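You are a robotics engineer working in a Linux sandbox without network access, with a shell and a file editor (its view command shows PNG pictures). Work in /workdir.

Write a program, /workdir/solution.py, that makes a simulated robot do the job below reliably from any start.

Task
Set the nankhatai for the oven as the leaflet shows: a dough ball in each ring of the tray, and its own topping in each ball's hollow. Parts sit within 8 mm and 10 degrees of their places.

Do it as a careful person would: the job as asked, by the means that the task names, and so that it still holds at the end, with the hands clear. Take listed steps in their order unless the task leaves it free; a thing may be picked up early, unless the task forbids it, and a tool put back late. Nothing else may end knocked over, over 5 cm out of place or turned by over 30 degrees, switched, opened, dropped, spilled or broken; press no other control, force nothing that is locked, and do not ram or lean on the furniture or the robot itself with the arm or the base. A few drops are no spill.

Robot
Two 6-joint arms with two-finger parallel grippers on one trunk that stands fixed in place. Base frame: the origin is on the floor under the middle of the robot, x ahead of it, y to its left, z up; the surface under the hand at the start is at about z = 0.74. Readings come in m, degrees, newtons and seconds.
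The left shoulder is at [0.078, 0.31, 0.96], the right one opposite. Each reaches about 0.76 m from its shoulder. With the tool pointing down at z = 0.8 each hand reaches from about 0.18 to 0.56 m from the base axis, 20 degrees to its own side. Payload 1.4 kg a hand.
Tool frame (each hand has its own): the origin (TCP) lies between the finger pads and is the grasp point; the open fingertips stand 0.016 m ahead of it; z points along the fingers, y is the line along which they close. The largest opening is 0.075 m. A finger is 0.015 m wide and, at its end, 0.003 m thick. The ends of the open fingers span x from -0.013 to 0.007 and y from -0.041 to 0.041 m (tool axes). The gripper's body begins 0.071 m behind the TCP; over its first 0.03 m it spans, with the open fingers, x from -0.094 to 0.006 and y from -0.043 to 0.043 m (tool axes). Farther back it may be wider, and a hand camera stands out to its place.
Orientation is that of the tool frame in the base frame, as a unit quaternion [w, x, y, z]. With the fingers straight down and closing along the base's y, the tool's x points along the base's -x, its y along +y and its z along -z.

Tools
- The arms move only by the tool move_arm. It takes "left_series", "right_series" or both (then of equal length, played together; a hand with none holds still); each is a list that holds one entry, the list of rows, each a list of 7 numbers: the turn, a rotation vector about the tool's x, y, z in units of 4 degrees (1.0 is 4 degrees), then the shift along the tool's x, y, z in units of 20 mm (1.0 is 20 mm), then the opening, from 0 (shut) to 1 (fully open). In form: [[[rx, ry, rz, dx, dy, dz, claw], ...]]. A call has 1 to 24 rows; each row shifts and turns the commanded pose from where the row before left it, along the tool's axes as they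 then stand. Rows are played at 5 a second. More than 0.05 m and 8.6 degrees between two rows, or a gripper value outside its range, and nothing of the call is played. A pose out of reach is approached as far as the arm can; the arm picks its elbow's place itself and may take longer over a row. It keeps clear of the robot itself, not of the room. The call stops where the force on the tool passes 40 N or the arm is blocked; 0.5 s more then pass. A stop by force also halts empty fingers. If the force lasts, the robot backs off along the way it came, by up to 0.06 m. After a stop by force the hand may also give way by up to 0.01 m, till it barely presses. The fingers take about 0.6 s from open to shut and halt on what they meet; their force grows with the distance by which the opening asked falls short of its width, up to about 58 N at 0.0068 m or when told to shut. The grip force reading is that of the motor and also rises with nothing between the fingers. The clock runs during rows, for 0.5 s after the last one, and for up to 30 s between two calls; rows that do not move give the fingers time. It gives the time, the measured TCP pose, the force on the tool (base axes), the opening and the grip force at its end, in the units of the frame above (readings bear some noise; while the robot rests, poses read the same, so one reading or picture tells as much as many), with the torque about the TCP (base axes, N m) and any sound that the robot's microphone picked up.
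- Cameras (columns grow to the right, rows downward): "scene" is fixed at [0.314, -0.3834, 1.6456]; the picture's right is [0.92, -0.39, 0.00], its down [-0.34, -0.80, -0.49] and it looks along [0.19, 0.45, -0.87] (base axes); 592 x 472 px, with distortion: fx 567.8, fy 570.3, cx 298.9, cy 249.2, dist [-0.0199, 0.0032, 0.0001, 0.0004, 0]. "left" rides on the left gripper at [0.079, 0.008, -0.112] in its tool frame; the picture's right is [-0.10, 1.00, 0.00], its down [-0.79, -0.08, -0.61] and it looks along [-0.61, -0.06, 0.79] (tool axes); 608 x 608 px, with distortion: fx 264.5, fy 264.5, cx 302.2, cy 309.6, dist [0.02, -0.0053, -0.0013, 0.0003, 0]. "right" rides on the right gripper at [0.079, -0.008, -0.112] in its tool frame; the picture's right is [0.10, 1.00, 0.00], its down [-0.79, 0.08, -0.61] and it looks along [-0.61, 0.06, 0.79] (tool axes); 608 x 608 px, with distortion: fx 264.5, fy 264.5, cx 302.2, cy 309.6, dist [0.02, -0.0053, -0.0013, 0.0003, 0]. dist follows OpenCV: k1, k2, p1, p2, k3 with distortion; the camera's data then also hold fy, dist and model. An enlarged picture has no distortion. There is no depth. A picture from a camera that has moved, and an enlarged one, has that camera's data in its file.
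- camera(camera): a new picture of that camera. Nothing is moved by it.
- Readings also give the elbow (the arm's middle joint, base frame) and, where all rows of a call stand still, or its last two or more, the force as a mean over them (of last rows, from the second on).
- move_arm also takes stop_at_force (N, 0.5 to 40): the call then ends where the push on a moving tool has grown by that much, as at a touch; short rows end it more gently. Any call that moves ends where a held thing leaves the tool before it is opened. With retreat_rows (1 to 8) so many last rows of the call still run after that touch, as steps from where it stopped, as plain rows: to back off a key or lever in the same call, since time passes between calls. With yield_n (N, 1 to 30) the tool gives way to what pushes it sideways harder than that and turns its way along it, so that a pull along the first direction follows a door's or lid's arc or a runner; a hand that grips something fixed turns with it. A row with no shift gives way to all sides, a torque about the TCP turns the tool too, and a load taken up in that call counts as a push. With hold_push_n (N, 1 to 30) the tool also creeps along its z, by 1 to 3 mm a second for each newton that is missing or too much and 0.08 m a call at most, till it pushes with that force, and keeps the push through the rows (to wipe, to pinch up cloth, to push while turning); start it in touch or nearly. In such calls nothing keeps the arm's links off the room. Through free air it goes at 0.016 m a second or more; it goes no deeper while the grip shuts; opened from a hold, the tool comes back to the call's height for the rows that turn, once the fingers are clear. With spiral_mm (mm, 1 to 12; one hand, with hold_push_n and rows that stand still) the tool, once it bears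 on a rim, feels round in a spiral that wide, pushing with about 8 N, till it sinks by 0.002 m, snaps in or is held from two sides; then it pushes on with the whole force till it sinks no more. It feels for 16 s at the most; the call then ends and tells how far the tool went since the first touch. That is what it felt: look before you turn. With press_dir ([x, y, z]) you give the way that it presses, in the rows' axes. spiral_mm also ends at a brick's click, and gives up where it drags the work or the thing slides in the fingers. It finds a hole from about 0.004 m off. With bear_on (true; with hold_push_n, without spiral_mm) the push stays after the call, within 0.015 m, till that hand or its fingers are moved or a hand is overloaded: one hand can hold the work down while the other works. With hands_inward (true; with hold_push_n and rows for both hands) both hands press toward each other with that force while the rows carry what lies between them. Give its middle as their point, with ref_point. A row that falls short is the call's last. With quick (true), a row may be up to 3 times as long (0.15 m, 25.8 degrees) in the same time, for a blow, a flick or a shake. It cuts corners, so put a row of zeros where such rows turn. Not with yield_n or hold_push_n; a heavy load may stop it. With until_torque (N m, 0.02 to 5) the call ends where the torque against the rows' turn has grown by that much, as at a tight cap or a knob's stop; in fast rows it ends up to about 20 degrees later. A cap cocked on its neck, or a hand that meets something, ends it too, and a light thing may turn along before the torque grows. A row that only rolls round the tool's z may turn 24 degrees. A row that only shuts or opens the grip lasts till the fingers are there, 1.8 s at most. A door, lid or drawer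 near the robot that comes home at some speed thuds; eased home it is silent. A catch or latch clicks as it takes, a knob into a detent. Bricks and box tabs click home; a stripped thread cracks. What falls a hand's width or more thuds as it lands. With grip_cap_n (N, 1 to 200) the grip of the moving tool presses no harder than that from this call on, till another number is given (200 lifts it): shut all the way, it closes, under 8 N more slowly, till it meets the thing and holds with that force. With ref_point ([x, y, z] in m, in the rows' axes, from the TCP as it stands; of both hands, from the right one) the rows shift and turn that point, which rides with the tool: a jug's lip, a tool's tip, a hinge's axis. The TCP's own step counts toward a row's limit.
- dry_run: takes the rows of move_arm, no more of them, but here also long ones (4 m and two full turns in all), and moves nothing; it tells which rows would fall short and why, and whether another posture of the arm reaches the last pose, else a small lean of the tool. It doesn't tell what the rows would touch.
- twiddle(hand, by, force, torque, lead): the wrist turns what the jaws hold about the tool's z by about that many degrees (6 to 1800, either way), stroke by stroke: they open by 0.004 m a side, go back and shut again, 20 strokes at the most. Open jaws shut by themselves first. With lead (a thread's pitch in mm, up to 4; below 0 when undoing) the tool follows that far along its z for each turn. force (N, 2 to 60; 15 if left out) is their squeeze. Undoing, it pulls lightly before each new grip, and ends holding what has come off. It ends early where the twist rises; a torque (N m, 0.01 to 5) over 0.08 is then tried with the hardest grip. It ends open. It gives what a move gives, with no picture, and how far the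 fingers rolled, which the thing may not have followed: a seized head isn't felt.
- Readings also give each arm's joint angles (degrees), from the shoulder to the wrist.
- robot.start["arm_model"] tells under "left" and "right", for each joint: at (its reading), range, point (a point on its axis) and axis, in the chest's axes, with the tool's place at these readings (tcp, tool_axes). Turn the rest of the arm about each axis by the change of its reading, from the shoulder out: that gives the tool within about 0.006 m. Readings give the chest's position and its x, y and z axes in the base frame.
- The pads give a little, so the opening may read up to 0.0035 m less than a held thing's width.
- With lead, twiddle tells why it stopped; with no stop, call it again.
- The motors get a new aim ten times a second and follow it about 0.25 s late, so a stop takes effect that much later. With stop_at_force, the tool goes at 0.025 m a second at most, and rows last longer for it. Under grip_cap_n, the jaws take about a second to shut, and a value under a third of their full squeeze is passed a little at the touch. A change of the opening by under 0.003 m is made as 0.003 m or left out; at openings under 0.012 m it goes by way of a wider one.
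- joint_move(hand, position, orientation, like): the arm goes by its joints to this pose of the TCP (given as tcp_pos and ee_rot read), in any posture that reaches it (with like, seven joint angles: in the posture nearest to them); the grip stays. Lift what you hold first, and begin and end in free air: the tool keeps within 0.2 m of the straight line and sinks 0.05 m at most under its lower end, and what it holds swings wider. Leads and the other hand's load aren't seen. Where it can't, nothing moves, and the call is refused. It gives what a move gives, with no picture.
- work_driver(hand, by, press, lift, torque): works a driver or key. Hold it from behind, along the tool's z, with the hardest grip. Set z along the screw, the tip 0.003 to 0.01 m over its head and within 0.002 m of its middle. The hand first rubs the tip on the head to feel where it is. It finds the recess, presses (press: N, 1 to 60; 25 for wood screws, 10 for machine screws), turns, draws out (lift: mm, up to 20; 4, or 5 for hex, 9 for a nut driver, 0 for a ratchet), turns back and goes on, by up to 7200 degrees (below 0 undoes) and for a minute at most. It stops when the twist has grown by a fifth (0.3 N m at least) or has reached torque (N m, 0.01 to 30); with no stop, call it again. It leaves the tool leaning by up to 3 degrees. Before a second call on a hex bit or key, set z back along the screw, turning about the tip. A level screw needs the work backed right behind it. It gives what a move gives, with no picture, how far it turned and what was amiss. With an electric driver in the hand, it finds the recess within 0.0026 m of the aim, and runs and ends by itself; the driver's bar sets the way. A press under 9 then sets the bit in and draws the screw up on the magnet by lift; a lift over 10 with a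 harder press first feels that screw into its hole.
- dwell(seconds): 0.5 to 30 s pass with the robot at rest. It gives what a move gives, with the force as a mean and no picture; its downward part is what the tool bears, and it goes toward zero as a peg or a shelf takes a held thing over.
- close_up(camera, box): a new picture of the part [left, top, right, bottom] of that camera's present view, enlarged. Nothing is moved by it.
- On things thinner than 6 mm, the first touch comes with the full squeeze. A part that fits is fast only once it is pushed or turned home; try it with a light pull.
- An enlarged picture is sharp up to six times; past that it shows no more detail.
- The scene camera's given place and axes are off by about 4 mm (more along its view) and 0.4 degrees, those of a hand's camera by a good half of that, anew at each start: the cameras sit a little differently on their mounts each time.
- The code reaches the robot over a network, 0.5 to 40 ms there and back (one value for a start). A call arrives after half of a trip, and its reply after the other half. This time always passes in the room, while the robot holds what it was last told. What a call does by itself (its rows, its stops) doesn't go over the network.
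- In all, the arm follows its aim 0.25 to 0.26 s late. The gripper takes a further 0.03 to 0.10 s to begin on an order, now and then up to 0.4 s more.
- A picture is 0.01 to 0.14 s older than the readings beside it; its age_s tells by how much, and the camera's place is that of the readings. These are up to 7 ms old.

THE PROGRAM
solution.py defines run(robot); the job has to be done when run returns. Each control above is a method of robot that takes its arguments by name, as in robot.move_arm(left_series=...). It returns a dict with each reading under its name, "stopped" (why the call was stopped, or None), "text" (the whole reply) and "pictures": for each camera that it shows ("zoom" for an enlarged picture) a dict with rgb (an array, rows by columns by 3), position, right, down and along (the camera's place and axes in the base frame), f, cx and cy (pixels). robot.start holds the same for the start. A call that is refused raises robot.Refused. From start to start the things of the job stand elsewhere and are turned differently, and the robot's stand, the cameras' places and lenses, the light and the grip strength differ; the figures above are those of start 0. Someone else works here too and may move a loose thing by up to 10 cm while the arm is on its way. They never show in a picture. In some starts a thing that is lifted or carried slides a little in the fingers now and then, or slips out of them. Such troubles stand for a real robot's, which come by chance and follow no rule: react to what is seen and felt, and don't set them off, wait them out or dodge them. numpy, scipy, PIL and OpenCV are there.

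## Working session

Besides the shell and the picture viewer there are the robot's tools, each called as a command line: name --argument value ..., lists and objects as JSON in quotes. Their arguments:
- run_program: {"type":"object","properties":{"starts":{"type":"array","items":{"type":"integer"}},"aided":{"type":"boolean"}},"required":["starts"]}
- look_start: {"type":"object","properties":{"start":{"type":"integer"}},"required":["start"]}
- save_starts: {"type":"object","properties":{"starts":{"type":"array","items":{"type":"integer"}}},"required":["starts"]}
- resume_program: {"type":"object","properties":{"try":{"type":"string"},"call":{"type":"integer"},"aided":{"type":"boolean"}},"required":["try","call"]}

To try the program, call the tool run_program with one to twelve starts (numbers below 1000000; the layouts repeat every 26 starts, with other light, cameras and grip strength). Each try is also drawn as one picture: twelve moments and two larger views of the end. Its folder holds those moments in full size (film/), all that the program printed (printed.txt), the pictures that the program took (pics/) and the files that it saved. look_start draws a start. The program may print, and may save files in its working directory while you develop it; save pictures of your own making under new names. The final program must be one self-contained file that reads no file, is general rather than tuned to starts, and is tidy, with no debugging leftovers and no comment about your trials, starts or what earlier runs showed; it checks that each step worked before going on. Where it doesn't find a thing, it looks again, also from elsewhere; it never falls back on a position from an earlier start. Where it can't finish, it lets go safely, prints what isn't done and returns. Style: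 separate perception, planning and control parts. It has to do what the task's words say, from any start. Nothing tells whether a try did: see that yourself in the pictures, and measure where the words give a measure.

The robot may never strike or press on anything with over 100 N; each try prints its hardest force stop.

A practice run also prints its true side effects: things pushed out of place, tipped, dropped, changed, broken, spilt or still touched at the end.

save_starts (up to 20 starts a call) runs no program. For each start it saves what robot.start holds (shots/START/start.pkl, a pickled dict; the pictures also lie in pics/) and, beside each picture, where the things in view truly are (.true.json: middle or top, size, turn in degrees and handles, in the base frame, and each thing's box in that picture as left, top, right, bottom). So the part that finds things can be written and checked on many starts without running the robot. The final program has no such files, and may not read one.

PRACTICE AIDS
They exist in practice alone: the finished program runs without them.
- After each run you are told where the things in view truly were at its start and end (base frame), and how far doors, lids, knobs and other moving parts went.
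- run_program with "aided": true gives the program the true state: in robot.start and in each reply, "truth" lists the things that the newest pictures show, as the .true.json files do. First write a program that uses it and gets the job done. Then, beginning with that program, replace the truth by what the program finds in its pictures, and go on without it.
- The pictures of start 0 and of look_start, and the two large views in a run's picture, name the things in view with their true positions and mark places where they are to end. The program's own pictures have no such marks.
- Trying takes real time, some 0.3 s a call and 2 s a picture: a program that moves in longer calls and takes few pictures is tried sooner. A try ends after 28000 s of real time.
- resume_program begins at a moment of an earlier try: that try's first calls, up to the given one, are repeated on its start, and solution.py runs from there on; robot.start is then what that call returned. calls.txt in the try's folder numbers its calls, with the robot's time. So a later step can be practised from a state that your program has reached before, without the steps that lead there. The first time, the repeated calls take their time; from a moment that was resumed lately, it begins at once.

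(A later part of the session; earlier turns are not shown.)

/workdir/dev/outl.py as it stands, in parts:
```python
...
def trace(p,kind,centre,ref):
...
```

```bash
cd /workdir; wc -l runs/021*/trace.txt; sed -n 1,48p runs/021_start6/trace.txt | cut -c1-230
```

```text
   125 runs/021_start1/trace.txt
   304 runs/021_start18/trace.txt
   563 runs/021_start2/trace.txt
   207 runs/021_start6/trace.txt
  1199 total
[3 5s] tray [ 540.5  127.8  744.0] t0 yaw-90
[24 46s] calibrated left [ 11.9   5.2   3.3   1.1   3.4   0.6   1.2   0.7   0.4   0.8] cast [ 14.4  27.2]
[49 104s] calibrated right [ 8.7  2.7  1.7  0.5  0.9  0.9  0.1  0.8  0.6  0.8] cast [ 14.2  25.0]
[51 108s] tray [ 540.5  127.8  744.0] t0 yaw-90
[72 146s] survey False [[193.0, 192.0], [192.0, 230.0]] rose(533,459)0.93 rose(608,423)0.93 rose(519,528)0.92 coco(627,484)0.91 card(461,497)0.91 coco(430,338)0.91 card(540,387)0.91 card(608,349)0.91 coco(547,314)0.90 almo(519,-47
[78 174s] inspect cardamom [ 460.5  497.9  756.5] t0 yaw-139 72 | err [-0.6  1.2  0.5] true t0 dyaw 0 
[78 174s] PLAN cardamom left w41.4 gap9.0 y-86 p-24 r-0 r0.07 -> ring 0 [ 608.5  212.9  752.5] t0 yaw-180 y-127 p-24 r-0 drop 0.8 risk 0.16 1.9s
[80 181s]   remeasure cardamom [ 1.0 -0.8 -0.0] 99 | err [ 0.4  0.4  0.5] true t0 dyaw 0
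[82 185s]   settle True calls 2 miss [ 1.4  0.2  1.3] rot [-0.5 -0.7  0.2] elbow 91 F [-3.5, 0.0, 1.0]
[83 186s]   opening 38.9 -> 39.0 calls 1 1.0s grip 0.6
[84 186s]   hold [-0.1  1.0 -0.1] [-0.5 -0.1 -1.7] 99 w39.0/0.6N t1 | err [-0.1  1.5  0.4] true t0 dyaw 0
[87 192s]   observe: gone ['almo(433,264,757)0.79'] new []
[88 192s]   hold [-0.0 -0.1 -0.1] [ 0.1 -0.0 -0.1] 99 w39.0/0.0N t25 | err [-0.7 -0.2  0.4] true t25 dyaw 0
[90 196s]   observe: gone [] new ['almo(744,229,744)0.55']
[91 196s]   hold [-0.0 -0.0 -0.1] [-0.1 -0.0 -0.1] 99 w39.0/0.3N t1 | err [ 0.1  0.2 -0.9] true t1 dyaw 0
[94 203s]   settle True calls 3 miss [ 0.6 -0.1  1.2] rot [-0.0 -0.2  0.3] elbow 46 F [-1.4, 1.5, 0.9]
[95 203s]   opening 48.4 -> 48.0 calls 1 0.7s grip 0.1
[101 214s] inspect cardamom [ 609.5  212.9  752.5] t0 yaw1 56 | err [ 1.0  0.0  0.5] true t0 dyaw 0 PLACE off [ 1.0 -0.0  0.0] turn 0.0 ring 0
[106 223s] inspect cardamom [ 541.0  387.4  756.5] t0 yaw-2 61 | err [ 0.7  0.7  0.5] true t0 dyaw 0 
[106 223s] PLAN cardamom left w41.4 gap9.0 y43 p31 r0 r0.11 -> ring 1 [ 608.6  127.9  752.5] t0 yaw-60 y-15 p31 r0 drop 0.8 risk 0.20 1.4s
[108 230s]   remeasure cardamom [-0.8  0.2 -0.6] 99 | err [-0.1  0.8 -0.1] true t0 dyaw 0
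[110 234s]   settle True calls 2 miss [ 1.0  0.4  0.9] rot [ 0.1 -0.1  0.1] elbow 90 F [-2.9, -0.3, 0.4]
[111 235s]   opening 38.9 -> 39.0 calls 1 0.9s grip 0.4
[112 235s]   hold [ 0.8  0.5 -0.0] [ 0.8 -0.3 -2.2] 99 w39.0/0.4N t1 | err [ 0.1  1.9 -0.1] true t0 dyaw 0
[117 245s]   hold [-0.0 -0.1 -0.1] [-0.0  0.1 -0.2] 99 w39.0/0.5N t51 | err [-0.2 -0.0 -1.4] true t52 dyaw 0
[121 253s]   hold [ 0.1 -0.0 -0.1] [ 0.1 -0.2 -0.3] 99 w39.0/0.5N t0 | err [ 1.7 -0.3 -0.8] true t1 dyaw 0
[122 256s]   settle True calls 1 miss [-0.0  0.4  1.0] rot [ 0.1 -0.1  0.2] elbow 58 F [-5.1, 1.4, 1.0]
[123 257s]   opening 48.4 -> 48.0 calls 1 0.9s grip 0.2
[129 268s] inspect cardamom [ 608.1  128.8  752.5] t0 yaw-1 75 | err [ 1.6 -0.1  0.5] true t0 dyaw 0 PLACE off [-0.5  0.9  0.0] turn 0.0 ring 1
[134 277s] inspect cardamom [ 609.6  349.4  756.5] t0 yaw1 74 | err [ 0.3  0.5  0.5] true t0 dyaw 0 
[134 277s] PLAN cardamom left w41.4 gap9.0 y0 p37 r0 r0.14 -> ring 2 [ 608.7   42.8  752.5] t0 yaw-30 y-30 p37 r0 drop 0.8 risk 0.26 1.1s
[136 281s]   remeasure cardamom [-0.3 -0.3 -0.6] 99 | err [ 0.1  0.2 -0.1] true t0 dyaw 0
[140 288s]   settle True calls 4 miss [ 1.2  0.1  0.2] rot [-0.0  0.0 -0.1] elbow 81 F [-3.7, -0.6, 1.3]
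[141 289s]   opening 38.9 -> 39.0 calls 1 0.9s grip 0.7
[142 289s]   hold [ 1.3 -0.2 -0.0] [ 0.4 -0.0  1.5] 99 w39.0/0.7N t0 | err [ 1.3  1.1 -0.1] true t0 dyaw 0
[147 298s]   hold [ 0.1  0.1 -0.0] [-0.2  0.2 -0.1] 99 w39.0/0.2N t63 | err [-0.6 -0.3 -0.9] true t63 dyaw 0
[150 305s]   hold [ 0.2 -0.2 -0.0] [-0.0 -0.1  0.1] 99 w39.0/1.0N t0 | err [ 1.8 -0.3 -0.2] true t0 dyaw 0
[151 307s]   settle True calls 1 miss [ 0.8  0.6  0.3] rot [ 0.5 -0.1  0.2] elbow 54 F [-5.1, 2.3, -0.8]
[152 308s]   opening 48.4 -> 48.0 calls 1 0.9s grip 0.0
[158 323s] inspect cardamom [ 608.3   43.9  752.5] t0 yaw-30 63 | err [ 0.7  0.0  0.5] true t0 dyaw 0 PLACE off [-0.4  1.1  0.0] turn 0.0 ring 2
[164 337s] inspect rose [ 520.8  529.3  756.5] t0 yaw-0 71 | err [ 0.7  1.5  0.5] true t0 dyaw 0 
[164 337s] PLAN rose left w41.4 gap9.0 y135 p-17 r0 r0.09 -> ring 3 [ 540.4  212.8  752.5] t0 yaw105 y-120 p-17 r0 drop 0.8 risk 0.12 2.7s
[167 348s]   remeasure rose [-0.7 -0.7  0.1] 99 | err [ 0.0  0.8  0.6] true t0 dyaw 0
[170 354s]   settle True calls 3 miss [ 0.9  0.4 -0.6] rot [ 0.0  0.2  0.2] elbow 56 F [-4.0, -4.0, 0.4]
[171 355s]   opening 38.9 -> 39.0 calls 1 1.0s grip 0.6
[172 355s]   hold [ 0.1 -0.0 -0.1] [-0.5  0.2  0.6] 99 w39.0/0.6N t1 | err [ 0.3  0.9 -0.4] true t1 dyaw 0
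[176 361s]   hold [ 0.1  0.1 -0.1] [ 0.2  0.4  0.1] 99 w39.0/0.8N t22 | err [-0.1  0.3 -0.6] true t22 dyaw 0
[180 371s]   hold [-0.2 -0.1 -0.1] [-0.2  0.0  0.3] 99 w39.0/0.5N t0 | err [ 0.9 -0.8 -0.4] true t1 dyaw 0
```

```bash
cd /workdir; awk '/PLAN almond/{f=1} f' runs/021_start6/trace.txt | grep -v 'opening' | cut -c1-210 | sed 's/  */ /g' | tail -75
```

```text
[362 720s] hold [ 0.0 -0.1 -0.0] [-1.1 -1.4 1.4] 99 w13.3/3.5N t53 | err [-0.0 -0.0 -1.3] true t53 dyaw 5
[366 730s] hold [-0.0 -0.0 -0.1] [ 1.4 0.8 0.4] 99 w13.3/3.4N t3 | err [ 0.9 0.2 0.5] true t2 dyaw 3
[367 732s] settle True calls 1 miss [ 0.4 -0.1 0.3] rot [ 0.7 0.1 -0.2] elbow 50 F [-5.0, -0.1, 1.4]
[376 750s] inspect almond [ 607.5 130.8 762.5] t0 yaw-92 9,33 | err [-1.0 1.9 0.5] true t0 dyaw -0 PLACE off [-0.6 2.0 -0.0] turn 2.2 ring 1
[383 768s] inspect almond [576.1 -97.0 752.5] t0 yaw93 11 | err [ 0.3 0.2 0.5] true t0 dyaw -0 
[383 768s] PLAN almond right w13.8 gap6.0 y-89 p-20 r1 r0.38 -> ring None [310.0 -60.0 744.5] t0 yaw150 y-32 p-20 r1 drop 0.8 risk 1.22 1.7s
[386 778s] remeasure almond [ 0.8 -0.7 -0.1] 99 | err [ 1.1 -0.6 0.3] true t0 dyaw -0
[392 789s] settle True calls 6 miss [-0.0 0.2 -0.3] rot [-0.1 0.1 -0.0] elbow 40 F [-3.7, -1.0, 1.5]
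[394 790s] hold [ 0.0 1.2 0.0] [-0.6 0.2 1.9] 99 w13.3/4.8N t1 | err [ 0.8 0.6 -0.6] true t3 dyaw 1
[398 795s] hold [-0.1 0.1 0.1] [-0.4 -0.5 -0.2] 99 w13.3/5.0N t9 | err [-0.4 -0.1 -0.6] true t6 dyaw 0
[401 798s] hold [-0.1 0.0 0.2] [-0.2 -0.3 -0.0] 99 w13.3/4.7N t0 | err [-0.5 -0.4 -0.4] true t4 dyaw -0
[402 801s] settle True calls 1 miss [-0.6 -0.9 -0.7] rot [-0.3 -0.1 0.1] elbow 101 F [-2.8, -1.0, 0.4]
[409 811s] inspect almond [308.8 -60.7 744.5] t0 yaw150 34 | err [-2.0 -0.2 0.5] true t0 dyaw -0 
[409 811s] PLAN almond left w23.4 gap9.0 y-120 p24 r-0 r0.36 -> ring 0 [ 609.5 212.9 762.5] t0 yaw-90 y-0 p24 r-0 drop 2.9 risk 0.55 1.1s
[413 824s] remeasure almond [ 2.0 -0.0 0.4] 99 | err [ 0.1 -0.2 0.8] true t0 dyaw -0
[415 828s] settle True calls 2 miss [-0.4 -0.2 0.8] rot [ 0.1 -0.3 -0.3] elbow 92 F [-0.5, 2.5, 0.4]
[417 829s] hold [-0.2 -0.1 0.2] [-1.8 1.0 2.0] 99 w22.6/4.3N t2 | err [ 0.7 -1.2 0.1] true t1 dyaw 2
[421 835s] hold [-0.1 -0.1 0.0] [ 1.1 -0.2 -0.3] 99 w22.6/4.9N t28 | err [-0.4 0.4 0.5] true t28 dyaw 1
[425 842s] hold [ 0.2 0.0 -0.2] [-0.1 0.7 -0.3] 99 w22.6/4.9N t0 | err [-0.2 0.3 -0.4] true t1 dyaw 1
[426 846s] settle True calls 1 miss [-0.5 0.0 1.0] rot [ 0.1 0.0 0.1] elbow 50 F [-4.7, 0.1, 0.2]
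[433 858s] inspect almond [ 608.3 212.2 762.5] t0 yaw-91 33 | err [-0.1 -0.6 0.5] true t0 dyaw -0 PLACE off [-1.1 -0.7 -0.0] turn 1.3 ring 0
[440 878s] inspect almond [ 597.0 -208.1 752.5] t0 yaw-1 35 | err [ 1.0 -0.0 0.5] true t0 dyaw -0 
[440 878s] PLAN almond right w13.8 gap9.0 y-2 p25 r0 r0.22 -> ring None [310.0 -90.0 744.5] t0 yaw135 y134 p25 r0 drop 0.8 risk 1.19 1.2s
[442 881s] remeasure almond [-0.4 0.2 -0.5] 99 | err [ 0.6 0.1 -0.0] true t0 dyaw -0
[445 887s] settle True calls 3 miss [-0.9 -0.3 -0.2] rot [ 0.3 0.3 -0.0] elbow 66 F [-4.4, -0.7, 0.7]
[447 888s] hold [ 0.7 0.2 0.1] [-0.4 -0.0 -0.2] 99 w12.9/6.3N t0 | err [ 1.3 0.0 -1.0] true t2 dyaw -0
[451 894s] hold [-0.1 -0.1 -0.0] [ 0.2 -0.5 -0.1] 99 w12.9/6.2N t28 | err [-0.0 0.5 -2.0] true t28 dyaw -1
[455 902s] hold [ 0.0 -0.0 0.1] [-0.0 -0.1 0.1] 99 w12.9/6.4N t0 | err [-1.5 0.6 -1.0] true t2 dyaw 0
[456 904s] settle True calls 1 miss [-0.2 -0.2 -0.2] rot [ 0.0 -0.2 0.0] elbow 116 F [-2.8, -0.1, 1.1]
[463 914s] inspect almond [310.6 -91.8 744.5] t0 yaw135 12 | err [-1.2 -2.3 0.5] true t0 dyaw -0 
[463 914s] PLAN almond left w23.4 gap9.0 y-135 p39 r-1 r0.49 -> ring 2 [ 608.3 43.9 762.5] t0 yaw-90 y1 p39 r-1 drop 2.8 risk 0.70 2.4s
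[467 931s] remeasure almond [ 1.9 1.2 0.1] 99 | err [ 0.8 -1.1 0.5] true t0 dyaw -0
[471 939s] settle True calls 4 miss [ 0.1 0.4 0.6] rot [ 0.3 -0.5 -0.1] elbow 76 F [-2.1, 2.3, 1.1]
[473 940s] hold [ 0.5 0.6 0.3] [-1.8 1.1 5.2] 99 w22.6/4.2N t2 | err [ 2.2 -0.4 -0.2] true t1 dyaw 5
[477 945s] hold [-0.1 -0.2 0.1] [ 0.3 0.1 -0.2] 99 w22.6/4.1N t55 | err [-0.1 0.5 0.2] true t57 dyaw 2
[481 954s] hold [-0.1 -0.1 0.0] [-0.1 1.5 -0.7] 99 w22.6/4.1N t1 | err [-0.6 0.1 -0.1] true t2 dyaw 4
[483 959s] settle True calls 2 miss [-0.5 -1.0 1.1] rot [-0.7 0.3 -0.2] elbow 54 F [-3.3, 0.7, 0.5]
[490 972s] inspect almond [ 607.3 41.4 762.5] t0 yaw-93 23 | err [-1.3 -0.5 0.5] true t0 dyaw 1 PLACE off [-1.0 -2.5 -0.0] turn 3.2 ring 2
[496 987s] inspect cherry [ 495.4 -154.9 755.0] t0 yaw0 42 | err [ 0.5 -0.6 0.0] true t0 dyaw 0 
[496 987s] PLAN cherry right w17.8 gap9.0 y68 p32 r0 r0.13 -> ring 5 [ 541.0 44.1 765.0] t0 yaw-30 y38 p32 r0 drop 2.9 risk 0.35 2.2s
[498 993s] remeasure cherry [-0.4 0.2 0.1] 99 | err [ 0.1 -0.4 0.1] true t0 dyaw 0
[500 998s] settle True calls 2 miss [ 0.2 -0.6 0.8] rot [ 0.1 -0.4 -0.1] elbow 97 F [-3.7, 0.1, 0.8]
[502 1003s] hold [-0.9 -0.5 -1.4] [-3.9 10.7 40.0] BAD99,3 w17.2/1.1N t11 | err [-2.4 -1.0 -1.3] true t0 dyaw 0
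[506 1010s] hold [-0.7 0.5 0.1] [-0.0 0.0 -0.0] 99 w17.2/0.6N t66 | err [-0.5 -0.9 0.6] true t56 dyaw 0
[510 1020s] hold [-0.2 -0.4 -0.7] [ -6.5 6.7 134.7] BAD99,6 w17.2/0.9N t7 | err [-0.3 0.6 -0.5] true t12 dyaw 0
[512 1025s] settle True calls 2 miss [ 0.6 0.7 1.0] rot [ 0.5 0.3 0.2] elbow 59 F [-3.7, -3.2, 1.7]
[519 1038s] inspect cherry [ 544.3 44.4 765.0] t0 yaw0 45 | err [-0.3 0.6 1.0] true t0 dyaw 0 PLACE off [ 3.3 0.3 -0.0] turn 0.0 ring 5
[524 1045s] inspect cherry [ 421.7 -201.5 755.0] t0 yaw0 61 | err [-0.2 -0.1 0.0] true t0 dyaw 0 
[524 1045s] PLAN cherry left w18.0 gap9.0 y-46 p39 r0 r0.22 -> ring 3 [ 540.3 213.1 765.0] t0 yaw60 y15 p39 r0 drop 3.0 risk 0.42 1.1s
[528 1057s] remeasure cherry [ 0.5 0.2 0.2] 99 | err [ 0.2 0.1 0.2] true t0 dyaw 0
[531 1064s] settle True calls 3 miss [ 0.1 -0.0 0.6] rot [-0.1 -0.0 -0.1] elbow 58 F [-3.3, 5.1, 1.6]
[533 1064s] hold [-0.8 -0.2 -0.9] [ 1.8 6.1 -32.4] BAD99,6 w17.2/1.1N t6 | err [-0.3 1.1 -0.7] true t0 dyaw 0
[538 1074s] hold [-1.0 0.2 -0.2] [-0.0 -0.0 0.0] 99 w17.2/0.6N t54 | err [-0.6 -0.4 -0.3] true t47 dyaw 0
[541 1079s] hold [-0.4 0.4 -0.1] [ 0.0 -0.0 0.0] 99 w17.2/0.8N t2 | err [-1.5 -0.2 -0.8] true t5 dyaw 0
[545 1087s] settle True calls 4 miss [-1.4 0.4 -0.9] rot [ 0.5 0.2 -0.2] elbow 89 F [-2.6, 1.8, 0.4]
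[552 1097s] inspect cherry [ 538.5 214.4 765.0] t0 yaw0 41 | err [-1.0 -1.3 1.0] true t0 dyaw 0 PLACE off [-1.8 1.3 -0.0] turn 0.0 ring 3
[557 1107s] inspect cherry [432.9 -47.6 755.0] t0 yaw138 42 | err [ 1.1 -0.3 0.0] true t0 dyaw 0 
[557 1107s] PLAN cherry left w17.8 gap9.0 y-155 p-6 r-0 r0.09 -> ring 4 [ 540.1 128.7 765.0] t0 yaw165 y-127 p-6 r-0 drop 3.0 risk 0.25 1.1s
[560 1115s] remeasure cherry [-0.5 -0.5 0.3] 99 | err [ 0.6 -0.8 0.3] true t0 dyaw 0
[561 1118s] settle True calls 1 miss [ 0.1 0.5 0.8] rot [ 0.0 -0.1 0.1] elbow 61 F [-2.0, 4.7, 0.8]
[563 1118s] hold [ 0.4 0.4 -0.0] [-0.0 0.0 -0.0] 99 w17.2/1.5N t0 | err [ 0.2 -0.8 0.2] true t0 dyaw 0
[567 1124s] hold [ 0.1 -0.2 0.0] [-0.0 -0.0 0.0] 99 w17.2/1.5N t18 | err [ 0.4 0.2 -0.1] true t18 dyaw 0
[570 1128s] hold [ 0.4 0.4 -0.3] [ 0.5 0.1 -165.3] 99 w17.2/1.2N t0 | err [ 1.1 0.3 1.1] true t1 dyaw 0
[602 1183s] settle False calls 32 miss [ -88.9 -161.1 2.7] rot [ 12.4 -18.8 103.7] elbow 24 F [-0.8, 2.2, 0.9]
[607 1186s] hold [-2.1 -0.4 0.9] [ 0.0 -0.0 -0.0] 99 w17.2/1.3N t21 | err [-2.8 1.6 -5.9] true t21 dyaw 0
[611 1189s] hold [ 0.1 0.2 -0.0] [ 0.0 0.0 -0.0] 99 w17.2/1.2N t13 | err [-2.7 0.5 -5.3] true t13 dyaw 0
[616 1194s] hold [-0.4 -0.5 0.0] [-0.0 0.0 -0.0] 99 w17.2/0.9N t19 | err [-2.1 1.0 -5.8] true t19 dyaw 0
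[620 1198s] hold [-0.1 0.5 0.0] [-0.0 0.0 0.0] 99 w17.2/1.8N t15 | err [-2.3 0.7 -5.9] true t15 dyaw 0
[625 1204s] hold [ 0.0 -0.0 -0.0] [-0.0 -0.0 0.0] 99 w17.2/0.8N t17 | err [-1.4 1.1 -6.1] true t17 dyaw 0
[629 1209s] hold [-0.2 0.2 0.0] [-0.0 -0.0 0.0] 99 w17.2/2.0N t19 | err [-1.3 0.7 -6.1] true t19 dyaw 0
[634 1215s] hold [-0.4 -0.8 -0.1] [-0.0 0.0 0.0] 99 w17.2/2.0N t20 | err [-0.6 -0.2 -5.7] true t20 dyaw 0
[638 1220s] hold [-0.5 0.4 -0.3] [-0.0 -0.0 0.0] 99 w17.2/1.8N t31 | err [ 2.4 -0.7 -6.1] true t31 dyaw 0
[640 1225s] STOPPED stopped in row 11 (left hand): the force on the tool passed its limit at 40 N (the reading
[641 1227s] STOPPED stopped in row 6 (left hand): the arm was blocked (arm near the robot's body); the command
[641 1227s] real 1530s cpu 225s
```

```bash
cd /workdir; cat > dev/brief.sh <<'E'
#!/bin/bash
# only the unusual lines of a trace, with the plan before them
grep -nE 'PLAN NONE|FAILED|STOPPED|SOUND|MIRAGE|GONE|CHANGED|ADAPT|BAD|no outline|settle False|survey|tray|ring None$|real|calls ([6-9]|[0-9][0-9])' /workdir/runs/$1/trace.txt | sed 's/  */ /g' | cut -c1-${2:-170}
E
chmod +x dev/brief.sh; dev/brief.sh 021_start1; tail -22 runs/021_start1/trace.txt | sed 's/  */ /g' | cut -c1-190; echo; dev/brief.sh 021_start18 | head -70
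```

```text
1:[3 5s] tray [ 533.1 82.5 744.0] t0 yaw-90
4:[47 98s] tray [ 533.1 82.5 744.0] t0 yaw-90
5:[69 141s] survey False [[191.0, 192.0], [231.0, 229.0]] rose(543,459)0.93 rose(626,390)0.93 rose(462,279)0.93 card(539,385)0.92 coco(616,455)0.92 card(609,307)0.92 coco
10:[80 182s] STOPPED stopped in row 1 (left hand): the held thing left the tool; the commanded pose is now the 
22:[108 229s] STOPPED stopped in row 1 (left hand): the held thing left the tool; the commanded pose is now the 
36:[137 286s] STOPPED stopped in row 1 (left hand): the held thing left the tool; the commanded pose is now the 
70:[225 453s] STOPPED stopped in row 1 (left hand): the held thing left the tool; the commanded pose is now the 
84:[256 510s] hold [ 0.0 0.0 0.0] [ 0.0 0.0 0.0] BAD99,BAD4 w38.9/0.9N t22 | err [-0.9 0.7 -0.7] true t21 dyaw 0
93:[278 554s] STOPPED stopped in row 1 (left hand): the held thing left the tool; the commanded pose is now the 
105:[305 602s] STOPPED stopped in row 1 (left hand): the held thing left the tool; the commanded pose is now the 
117:[342 676s] STOPPED stopped in row 1 (right hand): the held thing left the tool; the commanded pose is now the
124:[354 696s] STOPPED stopped in row 4 (right hand): the arm was blocked (arm near the robot's body); the comman
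125:[356 704s] real 851s cpu 147s
[304 602s] settle True calls 1 miss [ 0.9 0.0 1.0] rot [-0.2 0.0 -0.0] elbow 68 F [-1.9, -1.0, 0.3]
[305 602s] STOPPED stopped in row 1 (left hand): the held thing left the tool; the commanded pose is now the 
[305 602s] opening 38.9 -> 37.5 calls 1 0.9s grip 1.6
[306 602s] hold [ 0.4 0.3 -0.6] [ 1.2 0.3 2.9] 99 w37.5/1.6N t1 | err [-1.6 1.1 0.2] true t0 dyaw 0
[310 609s] hold [ 0.4 -0.1 -0.3] [ 0.1 -0.0 0.2] 99 w37.5/1.3N t13 | err [ 1.8 -0.5 -0.6] true t13 dyaw 0
[313 614s] hold [ 0.4 -0.3 -0.3] [-0.3 -0.2 0.1] 99 w37.5/1.9N t0 | err [ 1.9 -0.3 -0.5] true t1 dyaw 0
[316 620s] settle True calls 3 miss [-0.3 -0.0 0.0] rot [-0.3 -0.1 -0.0] elbow 98 F [-1.9, 1.7, 0.4]
[317 621s] opening 48.4 -> 48.3 calls 1 1.0s grip 0.0
[323 632s] inspect cocoa [463.4 -1.7 752.5] t0 yaw0 53 | err [ 0.7 -0.6 0.5] true t0 dyaw 0 PLACE off [-1.2 0.5 0.0] turn 0.0 ring 8
[336 662s] inspect almond [ 424.6 -161.0 744.5] t0 yaw95 2,3,3,8 | err [ 1.8 -0.0 0.5] true t0 dyaw -0 
[336 662s] PLAN almond right w23.4 gap6.0 y6 p14 r-0 r0.77 -> ring None [310.0 -0.0 744.5] t0 yaw-135 y135 p14 r-0 drop 0.8 risk 1.57 2.3s
[338 668s] remeasure almond [-0.8 0.2 0.6] 99 | err [ 1.0 0.2 1.1] true t0 dyaw -0
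[341 674s] settle True calls 3 miss [-0.1 -0.8 -0.2] rot [-0.6 -0.2 0.1] elbow 111 F [-2.9, -0.9, 0.6]
[342 676s] STOPPED stopped in row 1 (right hand): the held thing left the tool; the commanded pose is now the
[342 676s] opening 21.9 -> 21.6 calls 1 1.1s grip 46.6
[343 676s] hold [-0.6 0.3 -0.1] [ 0.4 -0.0 0.5] 99 w21.6/46.6N t0 | err [ 0.5 -0.3 -0.0] true t1 dyaw 1
[347 682s] hold [-0.0 0.2 -0.3] [ 0.1 -0.3 0.3] 99 w21.6/46.1N t17 | err [-0.8 -2.5 0.4] true t17 dyaw 1
[350 687s] hold [-0.2 0.1 -0.2] [ 0.5 -0.0 0.0] 99 w21.3/46.7N t1 | err [ 1.0 -1.9 0.1] true t1 dyaw 1
[351 690s] settle True calls 1 miss [ 0.6 -2.9 0.7] rot [-0.5 -0.5 0.2] elbow 105 F [-2.6, -1.3, 0.4]
[352 691s] opening 30.4 -> 30.5 calls 1 1.3s grip 0.1
[354 696s] STOPPED stopped in row 4 (right hand): the arm was blocked (arm near the robot's body); the comman
[356 704s] real 851s cpu 147s

1:[3 5s] tray [ 545.6 78.5 744.0] t0 yaw-87
4:[51 113s] tray [ 545.6 78.5 744.0] t0 yaw-87
5:[73 154s] survey False [[192.0, 191.0], [229.0, 228.0]] rose(531,452)0.93 rose(606,378)0.93 rose(436,306)0.93 coco(419,372)0.92 card(426,481)0.92 coco(643,482)0.92 card
22:[112 243s] STOPPED stopped in row 1 (left hand): the held thing left the tool; the commanded pose is now the 
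35:[141 296s] STOPPED stopped in row 1 (left hand): the held thing left the tool; the commanded pose is now the 
47:[170 356s] STOPPED stopped in row 1 (left hand): the held thing left the tool; the commanded pose is now the 
81:[256 524s] STOPPED stopped in row 1 (left hand): the held thing left the tool; the commanded pose is now the 
110:[337 691s] inspect cocoa [481.8 -9.5 752.5] t0 yaw109 BAD12,BAD18,99 | err [-0.1 -0.8 0.5] true t0 dyaw 0 PLACE off [-0.6 0.7 0.0] turn 0.0 ring 8
115:[351 730s] STOPPED stopped in row 1 (left hand): the held thing left the tool; the commanded pose is now the 
127:[382 788s] STOPPED stopped in row 1 (right hand): the held thing left the tool; the commanded pose is now the
135:[401 819s] inspect almond [615.1 -1.1 762.5] t0 yaw-81 16 | err [-0.8 0.2 0.5] true t0 dyaw 1 PLACE off [-2.0 -0.7 -0.0] turn 5.6 ring None
142:[414 841s] no outline almond [533.1 -76.7 896.6]
144:[417 846s] no outline almond [530.4 -53.2 809.3]
147:[419 848s] TRANSFER FAILED
149:[424 856s] inspect almond [616.7 -2.0 762.5] t0 yaw-77 24 | err [ 0.8 0.2 0.5] true t0 dyaw 0 PLACE off [-0.5 -1.7 -0.0] turn 9.5 ring None
156:[434 876s] no outline almond [ 572.0 -126.6 859.6]
158:[437 881s] no outline almond [490.3 -34.1 845.7]
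161:[439 883s] TRANSFER FAILED
162:[445 894s] inspect almond [614.8 -2.8 762.5] t0 yaw-77 31 | err [-1.0 -0.6 0.5] true t0 dyaw -0 PLACE off [-2.3 -2.5 -0.0] turn 9.9 ring None
179:[485 968s] STOPPED stopped in row 1 (left hand): the held thing left the tool; the commanded pose is now the 
192:[516 1033s] no outline almond [540.5 -17.5 806.5]
194:[519 1038s] hold [ 0.0 0.0 0.0] [ 0.0 0.0 0.0] BAD99,BAD7 w22.3/0.0N t42 | err [-89.2 -29.5 116.2] true t0 dyaw 104
197:[524 1049s] TRANSFER FAILED
198:[529 1056s] inspect almond [618.7 -2.5 762.5] t0 yaw-47 24 | err [ 0.8 -0.2 0.5] true t0 dyaw -0 PLACE off [ 1.6 -2.1 -0.0] turn 39.9 ring None
205:[541 1077s] hold [ 0.0 0.0 0.0] [ 0.0 0.0 0.0] BAD99,BAD5 w20.9/0.1N t47 | err [-117.3 -4.8 30.9] true t0 dyaw 73
206:[541 1077s] ADAPT True 2 -> None
207:[544 1085s] no outline almond [ 366.6 55.1 751.3]
211:[549 1095s] no outline almond [ 367.1 58.9 744.7]
213:[550 1095s] inspect almond [ 367.1 58.9 744.7] GONE | err [-246.5 -22.9 -17.3] true t0 dyaw 15
215:[556 1107s] inspect almond [621.1 -1.2 762.5] t0 yaw-58 28 | err [-0.8 -2.0 0.5] true t0 dyaw 0 PLACE off [ 4.0 -0.8 -0.0] turn 29.0 ring None
222:[568 1126s] no outline almond [ 534.8 -109.6 865.0]
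224:[571 1130s] hold [ 0.0 0.0 0.0] [ 0.0 0.0 0.0] BAD99,BAD24 w21.6/0.1N t59 | err [-99.9 -45.7 69.2] true t0 dyaw -109
227:[576 1141s] TRANSFER FAILED
228:[582 1154s] inspect almond [621.1 -1.2 762.5] t0 yaw-53 26 | err [-0.8 -2.0 0.5] true t0 dyaw 1 PLACE off [ 3.9 -0.9 -0.0] turn 33.7 ring None
235:[594 1171s] no outline almond [612.4 -18.1 849.1]
237:[597 1176s] hold [ 0.0 0.0 0.0] [ 0.0 0.0 0.0] BAD99,BAD3 w22.1/0.1N t18 | err [-58.1 2.8 103.2] true t0 dyaw 35
240:[601 1184s] TRANSFER FAILED
241:[606 1194s] inspect almond [ 620.9 0.8 762.5] t0 yaw-54 28 | err [-1.0 0.0 0.5] true t0 dyaw -0 PLACE off [ 3.8 1.1 -0.0] turn 32.7 ring None
248:[619 1214s] hold [ 0.0 0.0 0.0] [ 0.0 0.0 0.0] BAD99,BAD6 w22.1/0.0N t20 | err [-48.7 -6.2 109.9] true t0 dyaw 34
249:[619 1214s] ADAPT True 2 -> None
250:[622 1221s] no outline almond [ 367.5 26.0 753.6]
254:[627 1230s] no outline almond [ 367.4 30.0 745.7]
256:[628 1230s] inspect almond [ 367.4 30.0 745.7] GONE | err [-246.3 -51.8 -16.3] true t0 dyaw -3
257:[633 1238s] inspect almond [621.9 -1.2 763.0] t0 yaw-54 11 | err [ 0.0 -1.9 1.0] true t0 dyaw -0 PLACE off [ 4.8 -0.8 0.6] turn 32.8 ring None
264:[645 1259s] no outline almond [538.8 -38.4 814.3]
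266:[648 1263s] hold [ 0.0 0.0 0.0] [ 0.0 0.0 0.0] BAD99,BAD99 w21.6/0.0N t52 | err [-98.7 -1.7 101.2] true t0 dyaw 83
269:[655 1279s] TRANSFER FAILED
270:[660 1286s] inspect almond [622.9 -0.2 762.7] t0 yaw-54 22 | err [-1.0 -2.0 0.7] true t0 dyaw -1 PLACE off [ 5.7 0.1 0.2] turn 32.4 ring None
277:[673 1308s] hold [ 0.0 0.0 0.0] [ 0.0 0.0 0.0] BAD99,BAD27 w22.1/0.0N t53 | err [-99.4 -72.7 66.3] true t0 dyaw 97
278:[673 1308s] ADAPT True 2 -> None
279:[676 1314s] no outline almond [ 366.8 -242.0 755.0]
283:[681 1323s] no outline almond [ 369.9 -242.3 745.6]
285:[682 1323s] inspect almond [ 369.9 -242.3 745.6] GONE | err [-254.9 -243.1 -16.4] true t0 dyaw 45
286:[687 1332s] inspect almond [624.2 -2.0 763.5] t1 yaw-58 13 | err [ 0.3 -3.8 1.5] true t0 dyaw 0 PLACE off [ 7.0 -1.6 1.0] turn 28.3 ring None
288:[689 1338s] remeasure almond CHANGED 99 | err [ 0.3 -3.8 1.5] true t0 dyaw 0
289:[690 1340s] TRANSFER FAILED
290:[696 1354s] inspect almond [ 620.5 1.7 763.7] t4 yaw-59 24 | err [-3.3 -0.1 1.7] true t0 dyaw -0 PLACE off [ 3.4 2.0 1.2] turn 28.1 ring None
297:[708 1374s] hold [ 0.0 0.0 0.0] [ 0.0 0.0 0.0] BAD99,BAD6 w21.9/0.0N t58 | err [-119.2 -40.5 99.3] true t0 dyaw 76
298:[708 1374s] ADAPT True 2 -> None
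299:[712 1383s] no outline almond [ 327.0 19.6 763.4]
301:[716 1387s] no outline almond [ 361.0 29.6 812.3]
303:[718 1391s] STOPPED stopped in row 9 (right hand): the force on the tool passed its limit at 46 N (the reading
304:[719 1395s] real 1655s cpu 281s
```

```bash
cd /workdir; sed -n '122,162p;186,198p;290,304p' runs/021_start18/trace.txt | sed 's/  */ /g' | cut -c1-190; ls runs/021_start18 runs/021_start18/film; tail -3 runs/021_start18/calls.txt
```

```text
[368 760s] inspect almond [ 608.5 165.8 762.5] t1 yaw-88 26 | err [-2.7 -1.9 0.5] true t0 dyaw -1 PLACE off [ 0.3 -0.8 0.1] turn 2.2 ring 0
[374 774s] inspect almond [ 508.3 -266.9 752.5] t0 yaw-145 35 | err [ 0.4 -0.2 0.5] true t0 dyaw 0 
[374 774s] PLAN almond right w23.4 gap9.0 y-55 p44 r0 r0.41 -> ring 2 [617.1 -0.3 762.5] t0 yaw-87 y4 p44 r0 drop 2.9 risk 0.68 1.1s
[376 777s] remeasure almond [-0.1 -0.3 -0.1] 99 | err [ 0.2 -0.5 0.3] true t0 dyaw 0
[381 787s] settle True calls 5 miss [ 1.1 0.2 1.1] rot [ 0.5 -0.1 -0.2] elbow 105 F [-2.6, -1.4, 0.4]
[382 788s] STOPPED stopped in row 1 (right hand): the held thing left the tool; the commanded pose is now the
[382 788s] opening 21.9 -> 21.6 calls 1 1.2s grip 46.3
[383 788s] hold [ 0.6 -0.4 0.3] [ 0.3 0.6 -4.7] 99 w21.6/46.3N t1 | err [ 0.7 -0.4 -0.3] true t1 dyaw -4
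[386 794s] observe: gone ['almo(754,52,744)0.59'] new []
[387 794s] hold [-0.0 0.1 0.2] [-0.3 -0.1 0.1] 99 w21.6/47.3N t69 | err [ 1.4 -0.4 -0.8] true t69 dyaw -1
[390 802s] hold [-0.0 -0.0 0.1] [-0.0 0.1 -0.0] 99 w21.6/47.0N t0 | err [ 0.7 0.3 -0.4] true t1 dyaw -5
[394 810s] settle True calls 4 miss [-0.5 -1.2 -0.4] rot [-0.3 -0.3 -0.2] elbow 63 F [-3.6, -3.7, 0.9]
[395 812s] opening 30.4 -> 30.6 calls 1 2.1s grip 0.0
[401 819s] inspect almond [615.1 -1.1 762.5] t0 yaw-81 16 | err [-0.8 0.2 0.5] true t0 dyaw 1 PLACE off [-2.0 -0.7 -0.0] turn 5.6 ring None
[401 819s] PLAN almond right w23.4 gap6.0 y9 p44 r-0 r1.01 -> ring 2 [617.1 -0.3 762.5] t0 yaw-87 y3 p44 r-0 drop 0.8 risk 1.18 1.6s
[403 824s] remeasure almond [ 0.2 -0.7 -0.8] 99 | err [-0.6 -0.5 -0.4] true t0 dyaw 1
[408 834s] settle True calls 5 miss [-0.8 -0.6 0.2] rot [-0.5 -0.2 -0.3] elbow 64 F [-3.2, -1.6, 1.9]
[409 834s] opening 21.9 -> 22.1 calls 1 0.9s grip 0.1
[410 834s] hold [ 1.2 0.1 0.2] [-1.1 0.3 -1.7] 99 w22.1/0.1N t1 | err [ 0.6 -0.3 -0.1] true t0 dyaw -5
[413 841s] observe: gone [] new ['almo(617,-1,762)0.97']
[414 841s] no outline almond [533.1 -76.7 896.6]
[414 841s] hold [ 0.0 0.0 0.0] [ 0.0 0.0 0.0] w22.1/0.1N t47 | err [-83.0 -74.1 134.6] true t0 dyaw -89
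[417 846s] no outline almond [530.4 -53.2 809.3]
[417 846s] hold [ 0.0 0.0 0.0] [ 0.0 0.0 0.0] w22.1/0.1N t49 | err [-85.6 -50.7 47.3] true t0 dyaw -79
[418 847s] opening 30.4 -> 29.9 calls 1 1.0s grip 0.0
[419 848s] TRANSFER FAILED
[422 851s] observe: gone ['almo(744,21,744)0.51'] new []
[424 856s] inspect almond [616.7 -2.0 762.5] t0 yaw-77 24 | err [ 0.8 0.2 0.5] true t0 dyaw 0 PLACE off [-0.5 -1.7 -0.0] turn 9.5 ring None
[424 856s] PLAN almond right w23.4 gap6.0 y13 p46 r-0 r1.03 -> ring 2 [617.1 -0.3 762.5] t0 yaw-87 y3 p46 r-0 drop 0.8 risk 1.19 2.0s
[426 864s] remeasure almond [-1.1 -0.5 -1.8] 99 | err [-0.4 -0.2 -1.3] true t0 dyaw 0
[428 868s] settle True calls 2 miss [-0.8 -0.3 0.8] rot [ 0.2 -0.1 -0.0] elbow 69 F [-3.9, -2.3, 1.1]
[429 869s] opening 21.6 -> 21.9 calls 1 0.9s grip 0.0
[430 869s] hold [ 1.7 0.5 1.0] [-0.5 2.2 -2.0] 99 w21.9/0.0N t2 | err [ 1.2 0.7 -0.3] true t0 dyaw -2
[433 876s] observe: gone [] new ['almo(616,-2,762)0.97']
[434 876s] no outline almond [ 572.0 -126.6 859.6]
[434 876s] hold [ 0.0 0.0 0.0] [ 0.0 0.0 0.0] w21.9/0.0N t70 | err [ 30.7 70.8 107.6] true t0 dyaw -8
[437 881s] no outline almond [490.3 -34.1 845.7]
[437 881s] hold [ 0.0 0.0 0.0] [ 0.0 0.0 0.0] w21.9/0.1N t55 | err [-125.7 -31.4 83.7] true t0 dyaw -91
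[438 882s] opening 30.4 -> 30.8 calls 1 0.9s grip 0.0
[439 883s] TRANSFER FAILED
[445 894s] inspect almond [614.8 -2.8 762.5] t0 yaw-77 31 | err [-1.0 -0.6 0.5] true t0 dyaw -0 PLACE off [-2.3 -2.5 -0.0] turn 9.9 ring None
[503 1004s] PLAN almond right w23.4 gap6.0 y13 p45 r0 r1.04 -> ring 2 [617.1 -0.3 762.5] t0 yaw-87 y3 p45 r0 drop 0.8 risk 1.21 2.9s
[506 1018s] remeasure almond [ 0.7 1.1 -0.4] 99 | err [-0.4 0.5 0.1] true t0 dyaw -0
[509 1024s] settle True calls 3 miss [-0.6 -0.7 -1.5] rot [ 0.2 0.3 0.1] elbow 66 F [-2.3, -2.0, 1.7]
[510 1025s] opening 21.3 -> 22.3 calls 1 1.4s grip 0.1
[511 1025s] hold [ 1.8 -1.5 -0.1] [-0.2 0.2 30.1] 99 w22.3/0.1N t0 | err [-0.6 -1.0 -0.0] true t0 dyaw -0
[515 1033s] observe: gone [] new ['almo(618,-3,762)0.97']
[516 1033s] no outline almond [540.5 -17.5 806.5]
[516 1033s] hold [ 0.0 0.0 0.0] [ 0.0 0.0 0.0] w22.3/0.1N t54 | err [-77.5 -15.0 44.5] true t0 dyaw 103
[519 1038s] hold [ 0.0 0.0 0.0] [ 0.0 0.0 0.0] BAD99,BAD7 w22.3/0.0N t42 | err [-89.2 -29.5 116.2] true t0 dyaw 104
[522 1046s] settle True calls 1 miss [-0.1 -0.3 0.0] rot [-0.2 -0.1 -0.1] elbow 66 F [-4.4, -1.4, 2.3]
[523 1047s] opening 30.4 -> 30.4 calls 1 1.3s grip 0.0
[524 1049s] TRANSFER FAILED
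[529 1056s] inspect almond [618.7 -2.5 762.5] t0 yaw-47 24 | err [ 0.8 -0.2 0.5] true t0 dyaw -0 PLACE off [ 1.6 -2.1 -0.0] turn 39.9 ring None
[696 1354s] inspect almond [ 620.5 1.7 763.7] t4 yaw-59 24 | err [-3.3 -0.1 1.7] true t0 dyaw -0 PLACE off [ 3.4 2.0 1.2] turn 28.1 ring None
[696 1354s] PLAN almond right w23.4 gap9.0 y31 p47 r-1 r0.73 -> ring 2 [617.1 -0.3 762.5] t0 yaw-87 y3 p43 r0 drop 0.9 risk 0.93 1.9s
[698 1360s] remeasure almond [ 1.5 -1.3 -1.5] 99 | err [-1.8 -1.4 0.1] true t0 dyaw -0
[702 1367s] settle True calls 4 miss [-0.9 -0.5 0.2] rot [-0.4 -0.2 -0.3] elbow 69 F [-4.7, -1.9, 2.1]
[703 1368s] opening 21.9 -> 21.9 calls 1 0.9s grip 0.0
[704 1368s] hold [ 0.7 0.5 -0.2] [-1.2 1.6 -4.8] 99 w21.9/0.0N t3 | err [-1.0 -0.2 -0.1] true t0 dyaw -7
[707 1374s] observe: gone [] new ['almo(623,1,762)0.97']
[708 1374s] hold [ 0.0 0.0 0.0] [ 0.0 0.0 0.0] BAD99,BAD6 w21.9/0.0N t58 | err [-119.2 -40.5 99.3] true t0 dyaw 76
[708 1374s] ADAPT True 2 -> None
[712 1383s] no outline almond [ 327.0 19.6 763.4]
[712 1383s] hold [ 0.0 0.0 0.0] [ 0.0 0.0 0.0] w21.9/0.0N t16 | err [-286.8 -62.1 1.4] true t0 dyaw -11
[716 1387s] no outline almond [ 361.0 29.6 812.3]
[716 1387s] hold [ 0.0 0.0 0.0] [ 0.0 0.0 0.0] w21.9/0.1N t37 | err [-252.8 -52.2 50.3] true t0 dyaw -26
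[718 1391s] STOPPED stopped in row 9 (right hand): the force on the tool passed its limit at 46 N (the reading
[719 1395s] real 1655s cpu 281s
runs/021_start18:
calls.txt
film
film.png
log.pkl
pics
printed.txt
solution.py
trace.txt

runs/021_start18/film:
00_0s.png
01_43s.png
02_94s.png
03_154s.png
04_235s.png
05_333s.png
06_463s.png
07_649s.png
08_851s.png
09_1051s.png
10_1230s.png
11_1395s.png
717 1388.4 s move_arm
718 1390.8 s move_arm
719 1395.2 s move_arm
```

```bash
cd /workdir; grep -E 'PLAN|inspect|settle False|STOPPED.*(force|blocked)' runs/021_start2/trace.txt | sed 's/  */ /g; s/| err.*dyaw [-0-9]*//' | cut -c1-150 | sed -n '1,60p'
```

```text
[78 176s] inspect cardamom [ 469.8 427.4 756.5] t0 yaw0 48  
[78 176s] PLAN cardamom left w41.4 gap9.0 y83 p31 r0 r0.12 -> ring 0 [ 615.4 133.4 752.5] t0 yaw-99 y-16 p31 r0 drop 0.8 risk 0.21 1.8s
[98 211s] inspect cardamom [ 610.2 133.0 752.5] t0 yaw-101 24  PLACE off [-5.3 -0.3 0.0] turn 0.0 ring None
[98 211s] PLAN cardamom left w41.4 gap9.0 y-41 p36 r0 r0.14 -> ring 0 [ 615.4 133.4 752.5] t0 yaw-84 y-23 p36 r0 drop 0.8 risk 0.24 1.8s
[123 259s] inspect cardamom [ 615.4 132.4 752.5] t0 yaw-82 74  PLACE off [-0.0 -0.9 0.0] turn 0.0 ring 0
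[126 263s] inspect cardamom [ 540.7 350.5 756.5] GONE 
[131 274s] inspect cardamom [ 643.8 243.7 756.5] t0 yaw0 84  
[131 274s] PLAN cardamom left w41.4 gap9.0 y0 p39 r-0 r0.15 -> ring 1 [ 625.0 48.8 752.5] t0 yaw-24 y-24 p39 r-0 drop 0.8 risk 0.29 1.1s
[157 317s] inspect cardamom [ 623.3 49.3 752.5] t0 yaw-26 87  PLACE off [-1.7 0.5 0.0] turn 0.0 ring 1
[187 393s] inspect cardamom [ 487.4 330.7 756.5] t0 yaw-2 63  
[187 393s] PLAN cardamom left w41.4 gap9.0 y-10 p48 r-0 r0.18 -> ring 2 [634.5 -35.7 752.5] t0 yaw-24 y-32 p48 r-0 drop 0.8 risk 0.42 1.0s
[207 426s] inspect cardamom [ 488.1 330.5 756.5] t0 yaw-1 66  
[207 426s] PLAN cardamom left w41.4 gap9.0 y-23 p45 r-0 r0.16 -> ring 2 [634.5 -35.7 752.5] t0 yaw-9 y-31 p45 r-0 drop 0.8 risk 0.43 1.4s
[227 461s] inspect cardamom [ 487.7 330.1 756.5] t0 yaw-1 38  
[227 461s] PLAN cardamom left w41.4 gap6.0 y-38 p48 r0 r0.20 -> ring 2 [634.5 -35.7 752.5] t0 yaw6 y-31 p48 r0 drop 0.8 risk 0.43 1.0s
[248 496s] inspect cardamom [630.9 -34.0 752.5] t0 yaw7 94  PLACE off [-3.6 1.7 0.0] turn 0.0 ring 2
[253 506s] inspect rose [ 471.4 260.9 756.5] t0 yaw-1 76  
[253 506s] PLAN rose left w41.4 gap9.0 y104 p-14 r0 r0.05 -> ring 3 [ 547.8 125.7 752.5] t0 yaw126 y-129 p-14 r0 drop 0.8 risk 0.11 2.0s
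[276 551s] inspect rose [ 548.9 125.0 752.5] t0 yaw128 66  PLACE off [ 1.1 -0.7 0.0] turn 0.0 ring 3
[281 561s] inspect rose [ 545.5 423.8 756.5] t0 yaw-0 71  
[281 561s] PLAN rose left w41.4 gap9.0 y45 p25 r0 r0.11 -> ring 4 [ 557.4 41.2 752.5] t0 yaw-69 y-24 p25 r0 drop 0.8 risk 0.20 1.6s
[305 606s] inspect rose [ 557.1 42.7 752.5] t0 yaw1 44  PLACE off [-0.2 1.5 0.0] turn 0.0 ring 4
[310 614s] inspect rose [ 633.3 334.2 756.5] t0 yaw-0 76  
[310 614s] PLAN rose left w41.4 gap9.0 y15 p37 r0 r0.14 -> ring 5 [566.9 -43.3 752.5] t0 yaw-54 y-39 p37 r0 drop 0.8 risk 0.27 1.2s
[334 658s] inspect rose [566.0 -43.6 752.5] t0 yaw-1 91  PLACE off [-0.9 -0.3 0.0] turn 0.0 ring 5
[339 670s] inspect cocoa [ 446.3 361.1 756.5] t0 yaw-3 66  
[339 670s] PLAN cocoa left w41.4 gap9.0 y87 p1 r-0 r0.04 -> ring 6 [ 480.2 118.1 752.5] t0 yaw141 y-129 p1 r-0 drop 0.8 risk 0.06 2.1s
[361 717s] inspect cocoa [ 481.2 118.0 752.5] t0 yaw147 35  PLACE off [ 1.0 -0.0 0.0] turn 0.0 ring 6
[366 727s] inspect cocoa [ 538.3 276.0 756.5] t0 yaw1 53  
[366 727s] PLAN cocoa left w41.4 gap9.0 y-119 p-10 r-0 r0.06 -> ring 7 [ 489.7 33.5 752.5] t0 yaw-24 y-144 p-10 r-0 drop 0.8 risk 0.10 1.7s
[388 768s] inspect cocoa [ 489.0 32.9 752.5] t0 yaw-26 50  PLACE off [-0.8 -0.6 0.0] turn 0.0 ring 7
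[394 783s] inspect cocoa [ 618.9 420.4 756.5] t0 yaw-1 60  
[394 783s] PLAN cocoa left w41.4 gap9.0 y14 p30 r-0 r0.13 -> ring 8 [499.3 -51.0 752.5] t0 yaw-54 y-39 p30 r-0 drop 0.8 risk 0.21 1.3s
[412 814s] inspect cocoa [ 618.9 420.4 756.5] GONE 
[417 826s] inspect cocoa [ 627.5 390.7 756.5] t0 yaw1 48  
[417 826s] PLAN cocoa left w41.4 gap9.0 y16 p29 r-0 r0.14 -> ring 8 [499.3 -51.0 752.5] t0 yaw-54 y-39 p29 r-0 drop 0.8 risk 0.22 1.3s
[443 874s] inspect cocoa [ 627.5 390.7 756.5] MIRAGE BAD18,BAD99,BAD56,BAD99 
[448 886s] inspect cocoa [ 632.6 361.6 756.5] t0 yaw-2 72  
[448 886s] PLAN cocoa left w41.4 gap9.0 y-2 p35 r-0 r0.14 -> ring 8 [499.3 -51.0 752.5] t0 yaw-39 y-39 p35 r-0 drop 0.8 risk 0.22 1.3s
[473 934s] inspect cocoa [496.9 -49.1 752.5] t0 yaw-46 37  PLACE off [-2.4 1.9 0.0] turn 0.0 ring 8
[480 951s] inspect almond [ 467.9 -338.6 752.5] t0 yaw-107 31  
[480 951s] PLAN almond right w23.4 gap9.0 y-17 p40 r0 r0.43 -> ring 2 [630.9 -34.0 762.5] t2 yaw-84 y6 p41 r0 drop 3.0 risk 0.71 2.6s
[504 1000s] inspect almond [631.5 -34.1 762.5] t0 yaw-79 21  PLACE off [ 0.6 -0.1 -0.0] turn 4.8 ring 2
[509 1010s] inspect almond [ 583.0 -140.5 750.6] t45 yaw-132 38  
[509 1010s] PLAN almond right w13.8 gap6.0 y66 p5 r-21 r0.32 -> ring None [ 340.0 60.0 744.5] t0 yaw-120 y61 p45 r1 drop 0.8 risk 1.25 2.8s
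[533 1056s] inspect almond [ 343.5 60.1 744.5] t0 yaw-121 9,20  
[533 1056s] PLAN almond left w13.8 gap9.0 y63 p-31 r1 r0.26 -> ring 0 [ 615.4 132.4 762.5] t4 yaw-84 y100 p-30 r-3 drop 2.6 risk 0.57 1.1s
[561 1108s] inspect almond [ 610.4 131.9 762.5] t1 yaw-86 25  PLACE off [-5.0 -0.5 0.1] turn 2.9 ring None
[561 1108s] PLAN almond left w23.4 gap9.0 y4 p34 r0 r0.94 -> ring 0 [ 615.4 132.4 762.5] t0 yaw-84 y6 p33 r-0 drop 0.8 risk 1.05 2.8s
[586 1154s] inspect almond [ 610.4 131.9 762.5] GONE 
[593 1173s] inspect almond [ 617.3 -208.2 752.5] t0 yaw-17 20  
[593 1173s] PLAN almond right w23.4 gap6.0 y73 p44 r0 r0.61 -> ring 1 [ 623.3 49.3 762.5] t3 yaw-84 y6 p48 r-1 drop 3.1 risk 1.13 1.4s
[618 1219s] inspect almond [ 621.6 48.7 762.5] t0 yaw-78 21  PLACE off [-1.7 -0.6 -0.0] turn 5.8 ring None
[618 1219s] PLAN almond left w23.4 gap9.0 y10 p44 r-0 r1.08 -> ring 1 [ 623.3 49.3 762.5] t0 yaw-84 y4 p44 r-0 drop 0.8 risk 1.22 2.7s
[643 1264s] inspect almond [ 621.9 49.1 762.5] t0 yaw-78 33  PLACE off [-1.4 -0.2 -0.0] turn 5.2 ring None
[643 1264s] PLAN almond left w23.4 gap6.0 y12 p43 r0 r1.04 -> ring 1 [ 623.3 49.3 762.5] t0 yaw-84 y7 p43 r0 drop 0.8 risk 1.19 1.9s
[669 1308s] inspect almond [ 625.9 51.0 762.5] t0 yaw-90 22  PLACE off [ 2.6 1.7 -0.0] turn 6.0 ring None
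[674 1317s] inspect almond [ 619.3 133.8 766.0] t69 yaw-49 34  PLACE off [ 3.9 1.4 3.5] turn 72.0 ring None
[674 1317s] PLAN almond left w8.9 gap6.0 y-44 p33 r20 r0.35 -> ring None [340.0 -30.0 748.0] t59 yaw-79 y-104 p-28 r28 drop 2.5 risk 2.45 1.8s
[695 1351s] inspect almond [340.5 -30.1 751.4] GONE 
```

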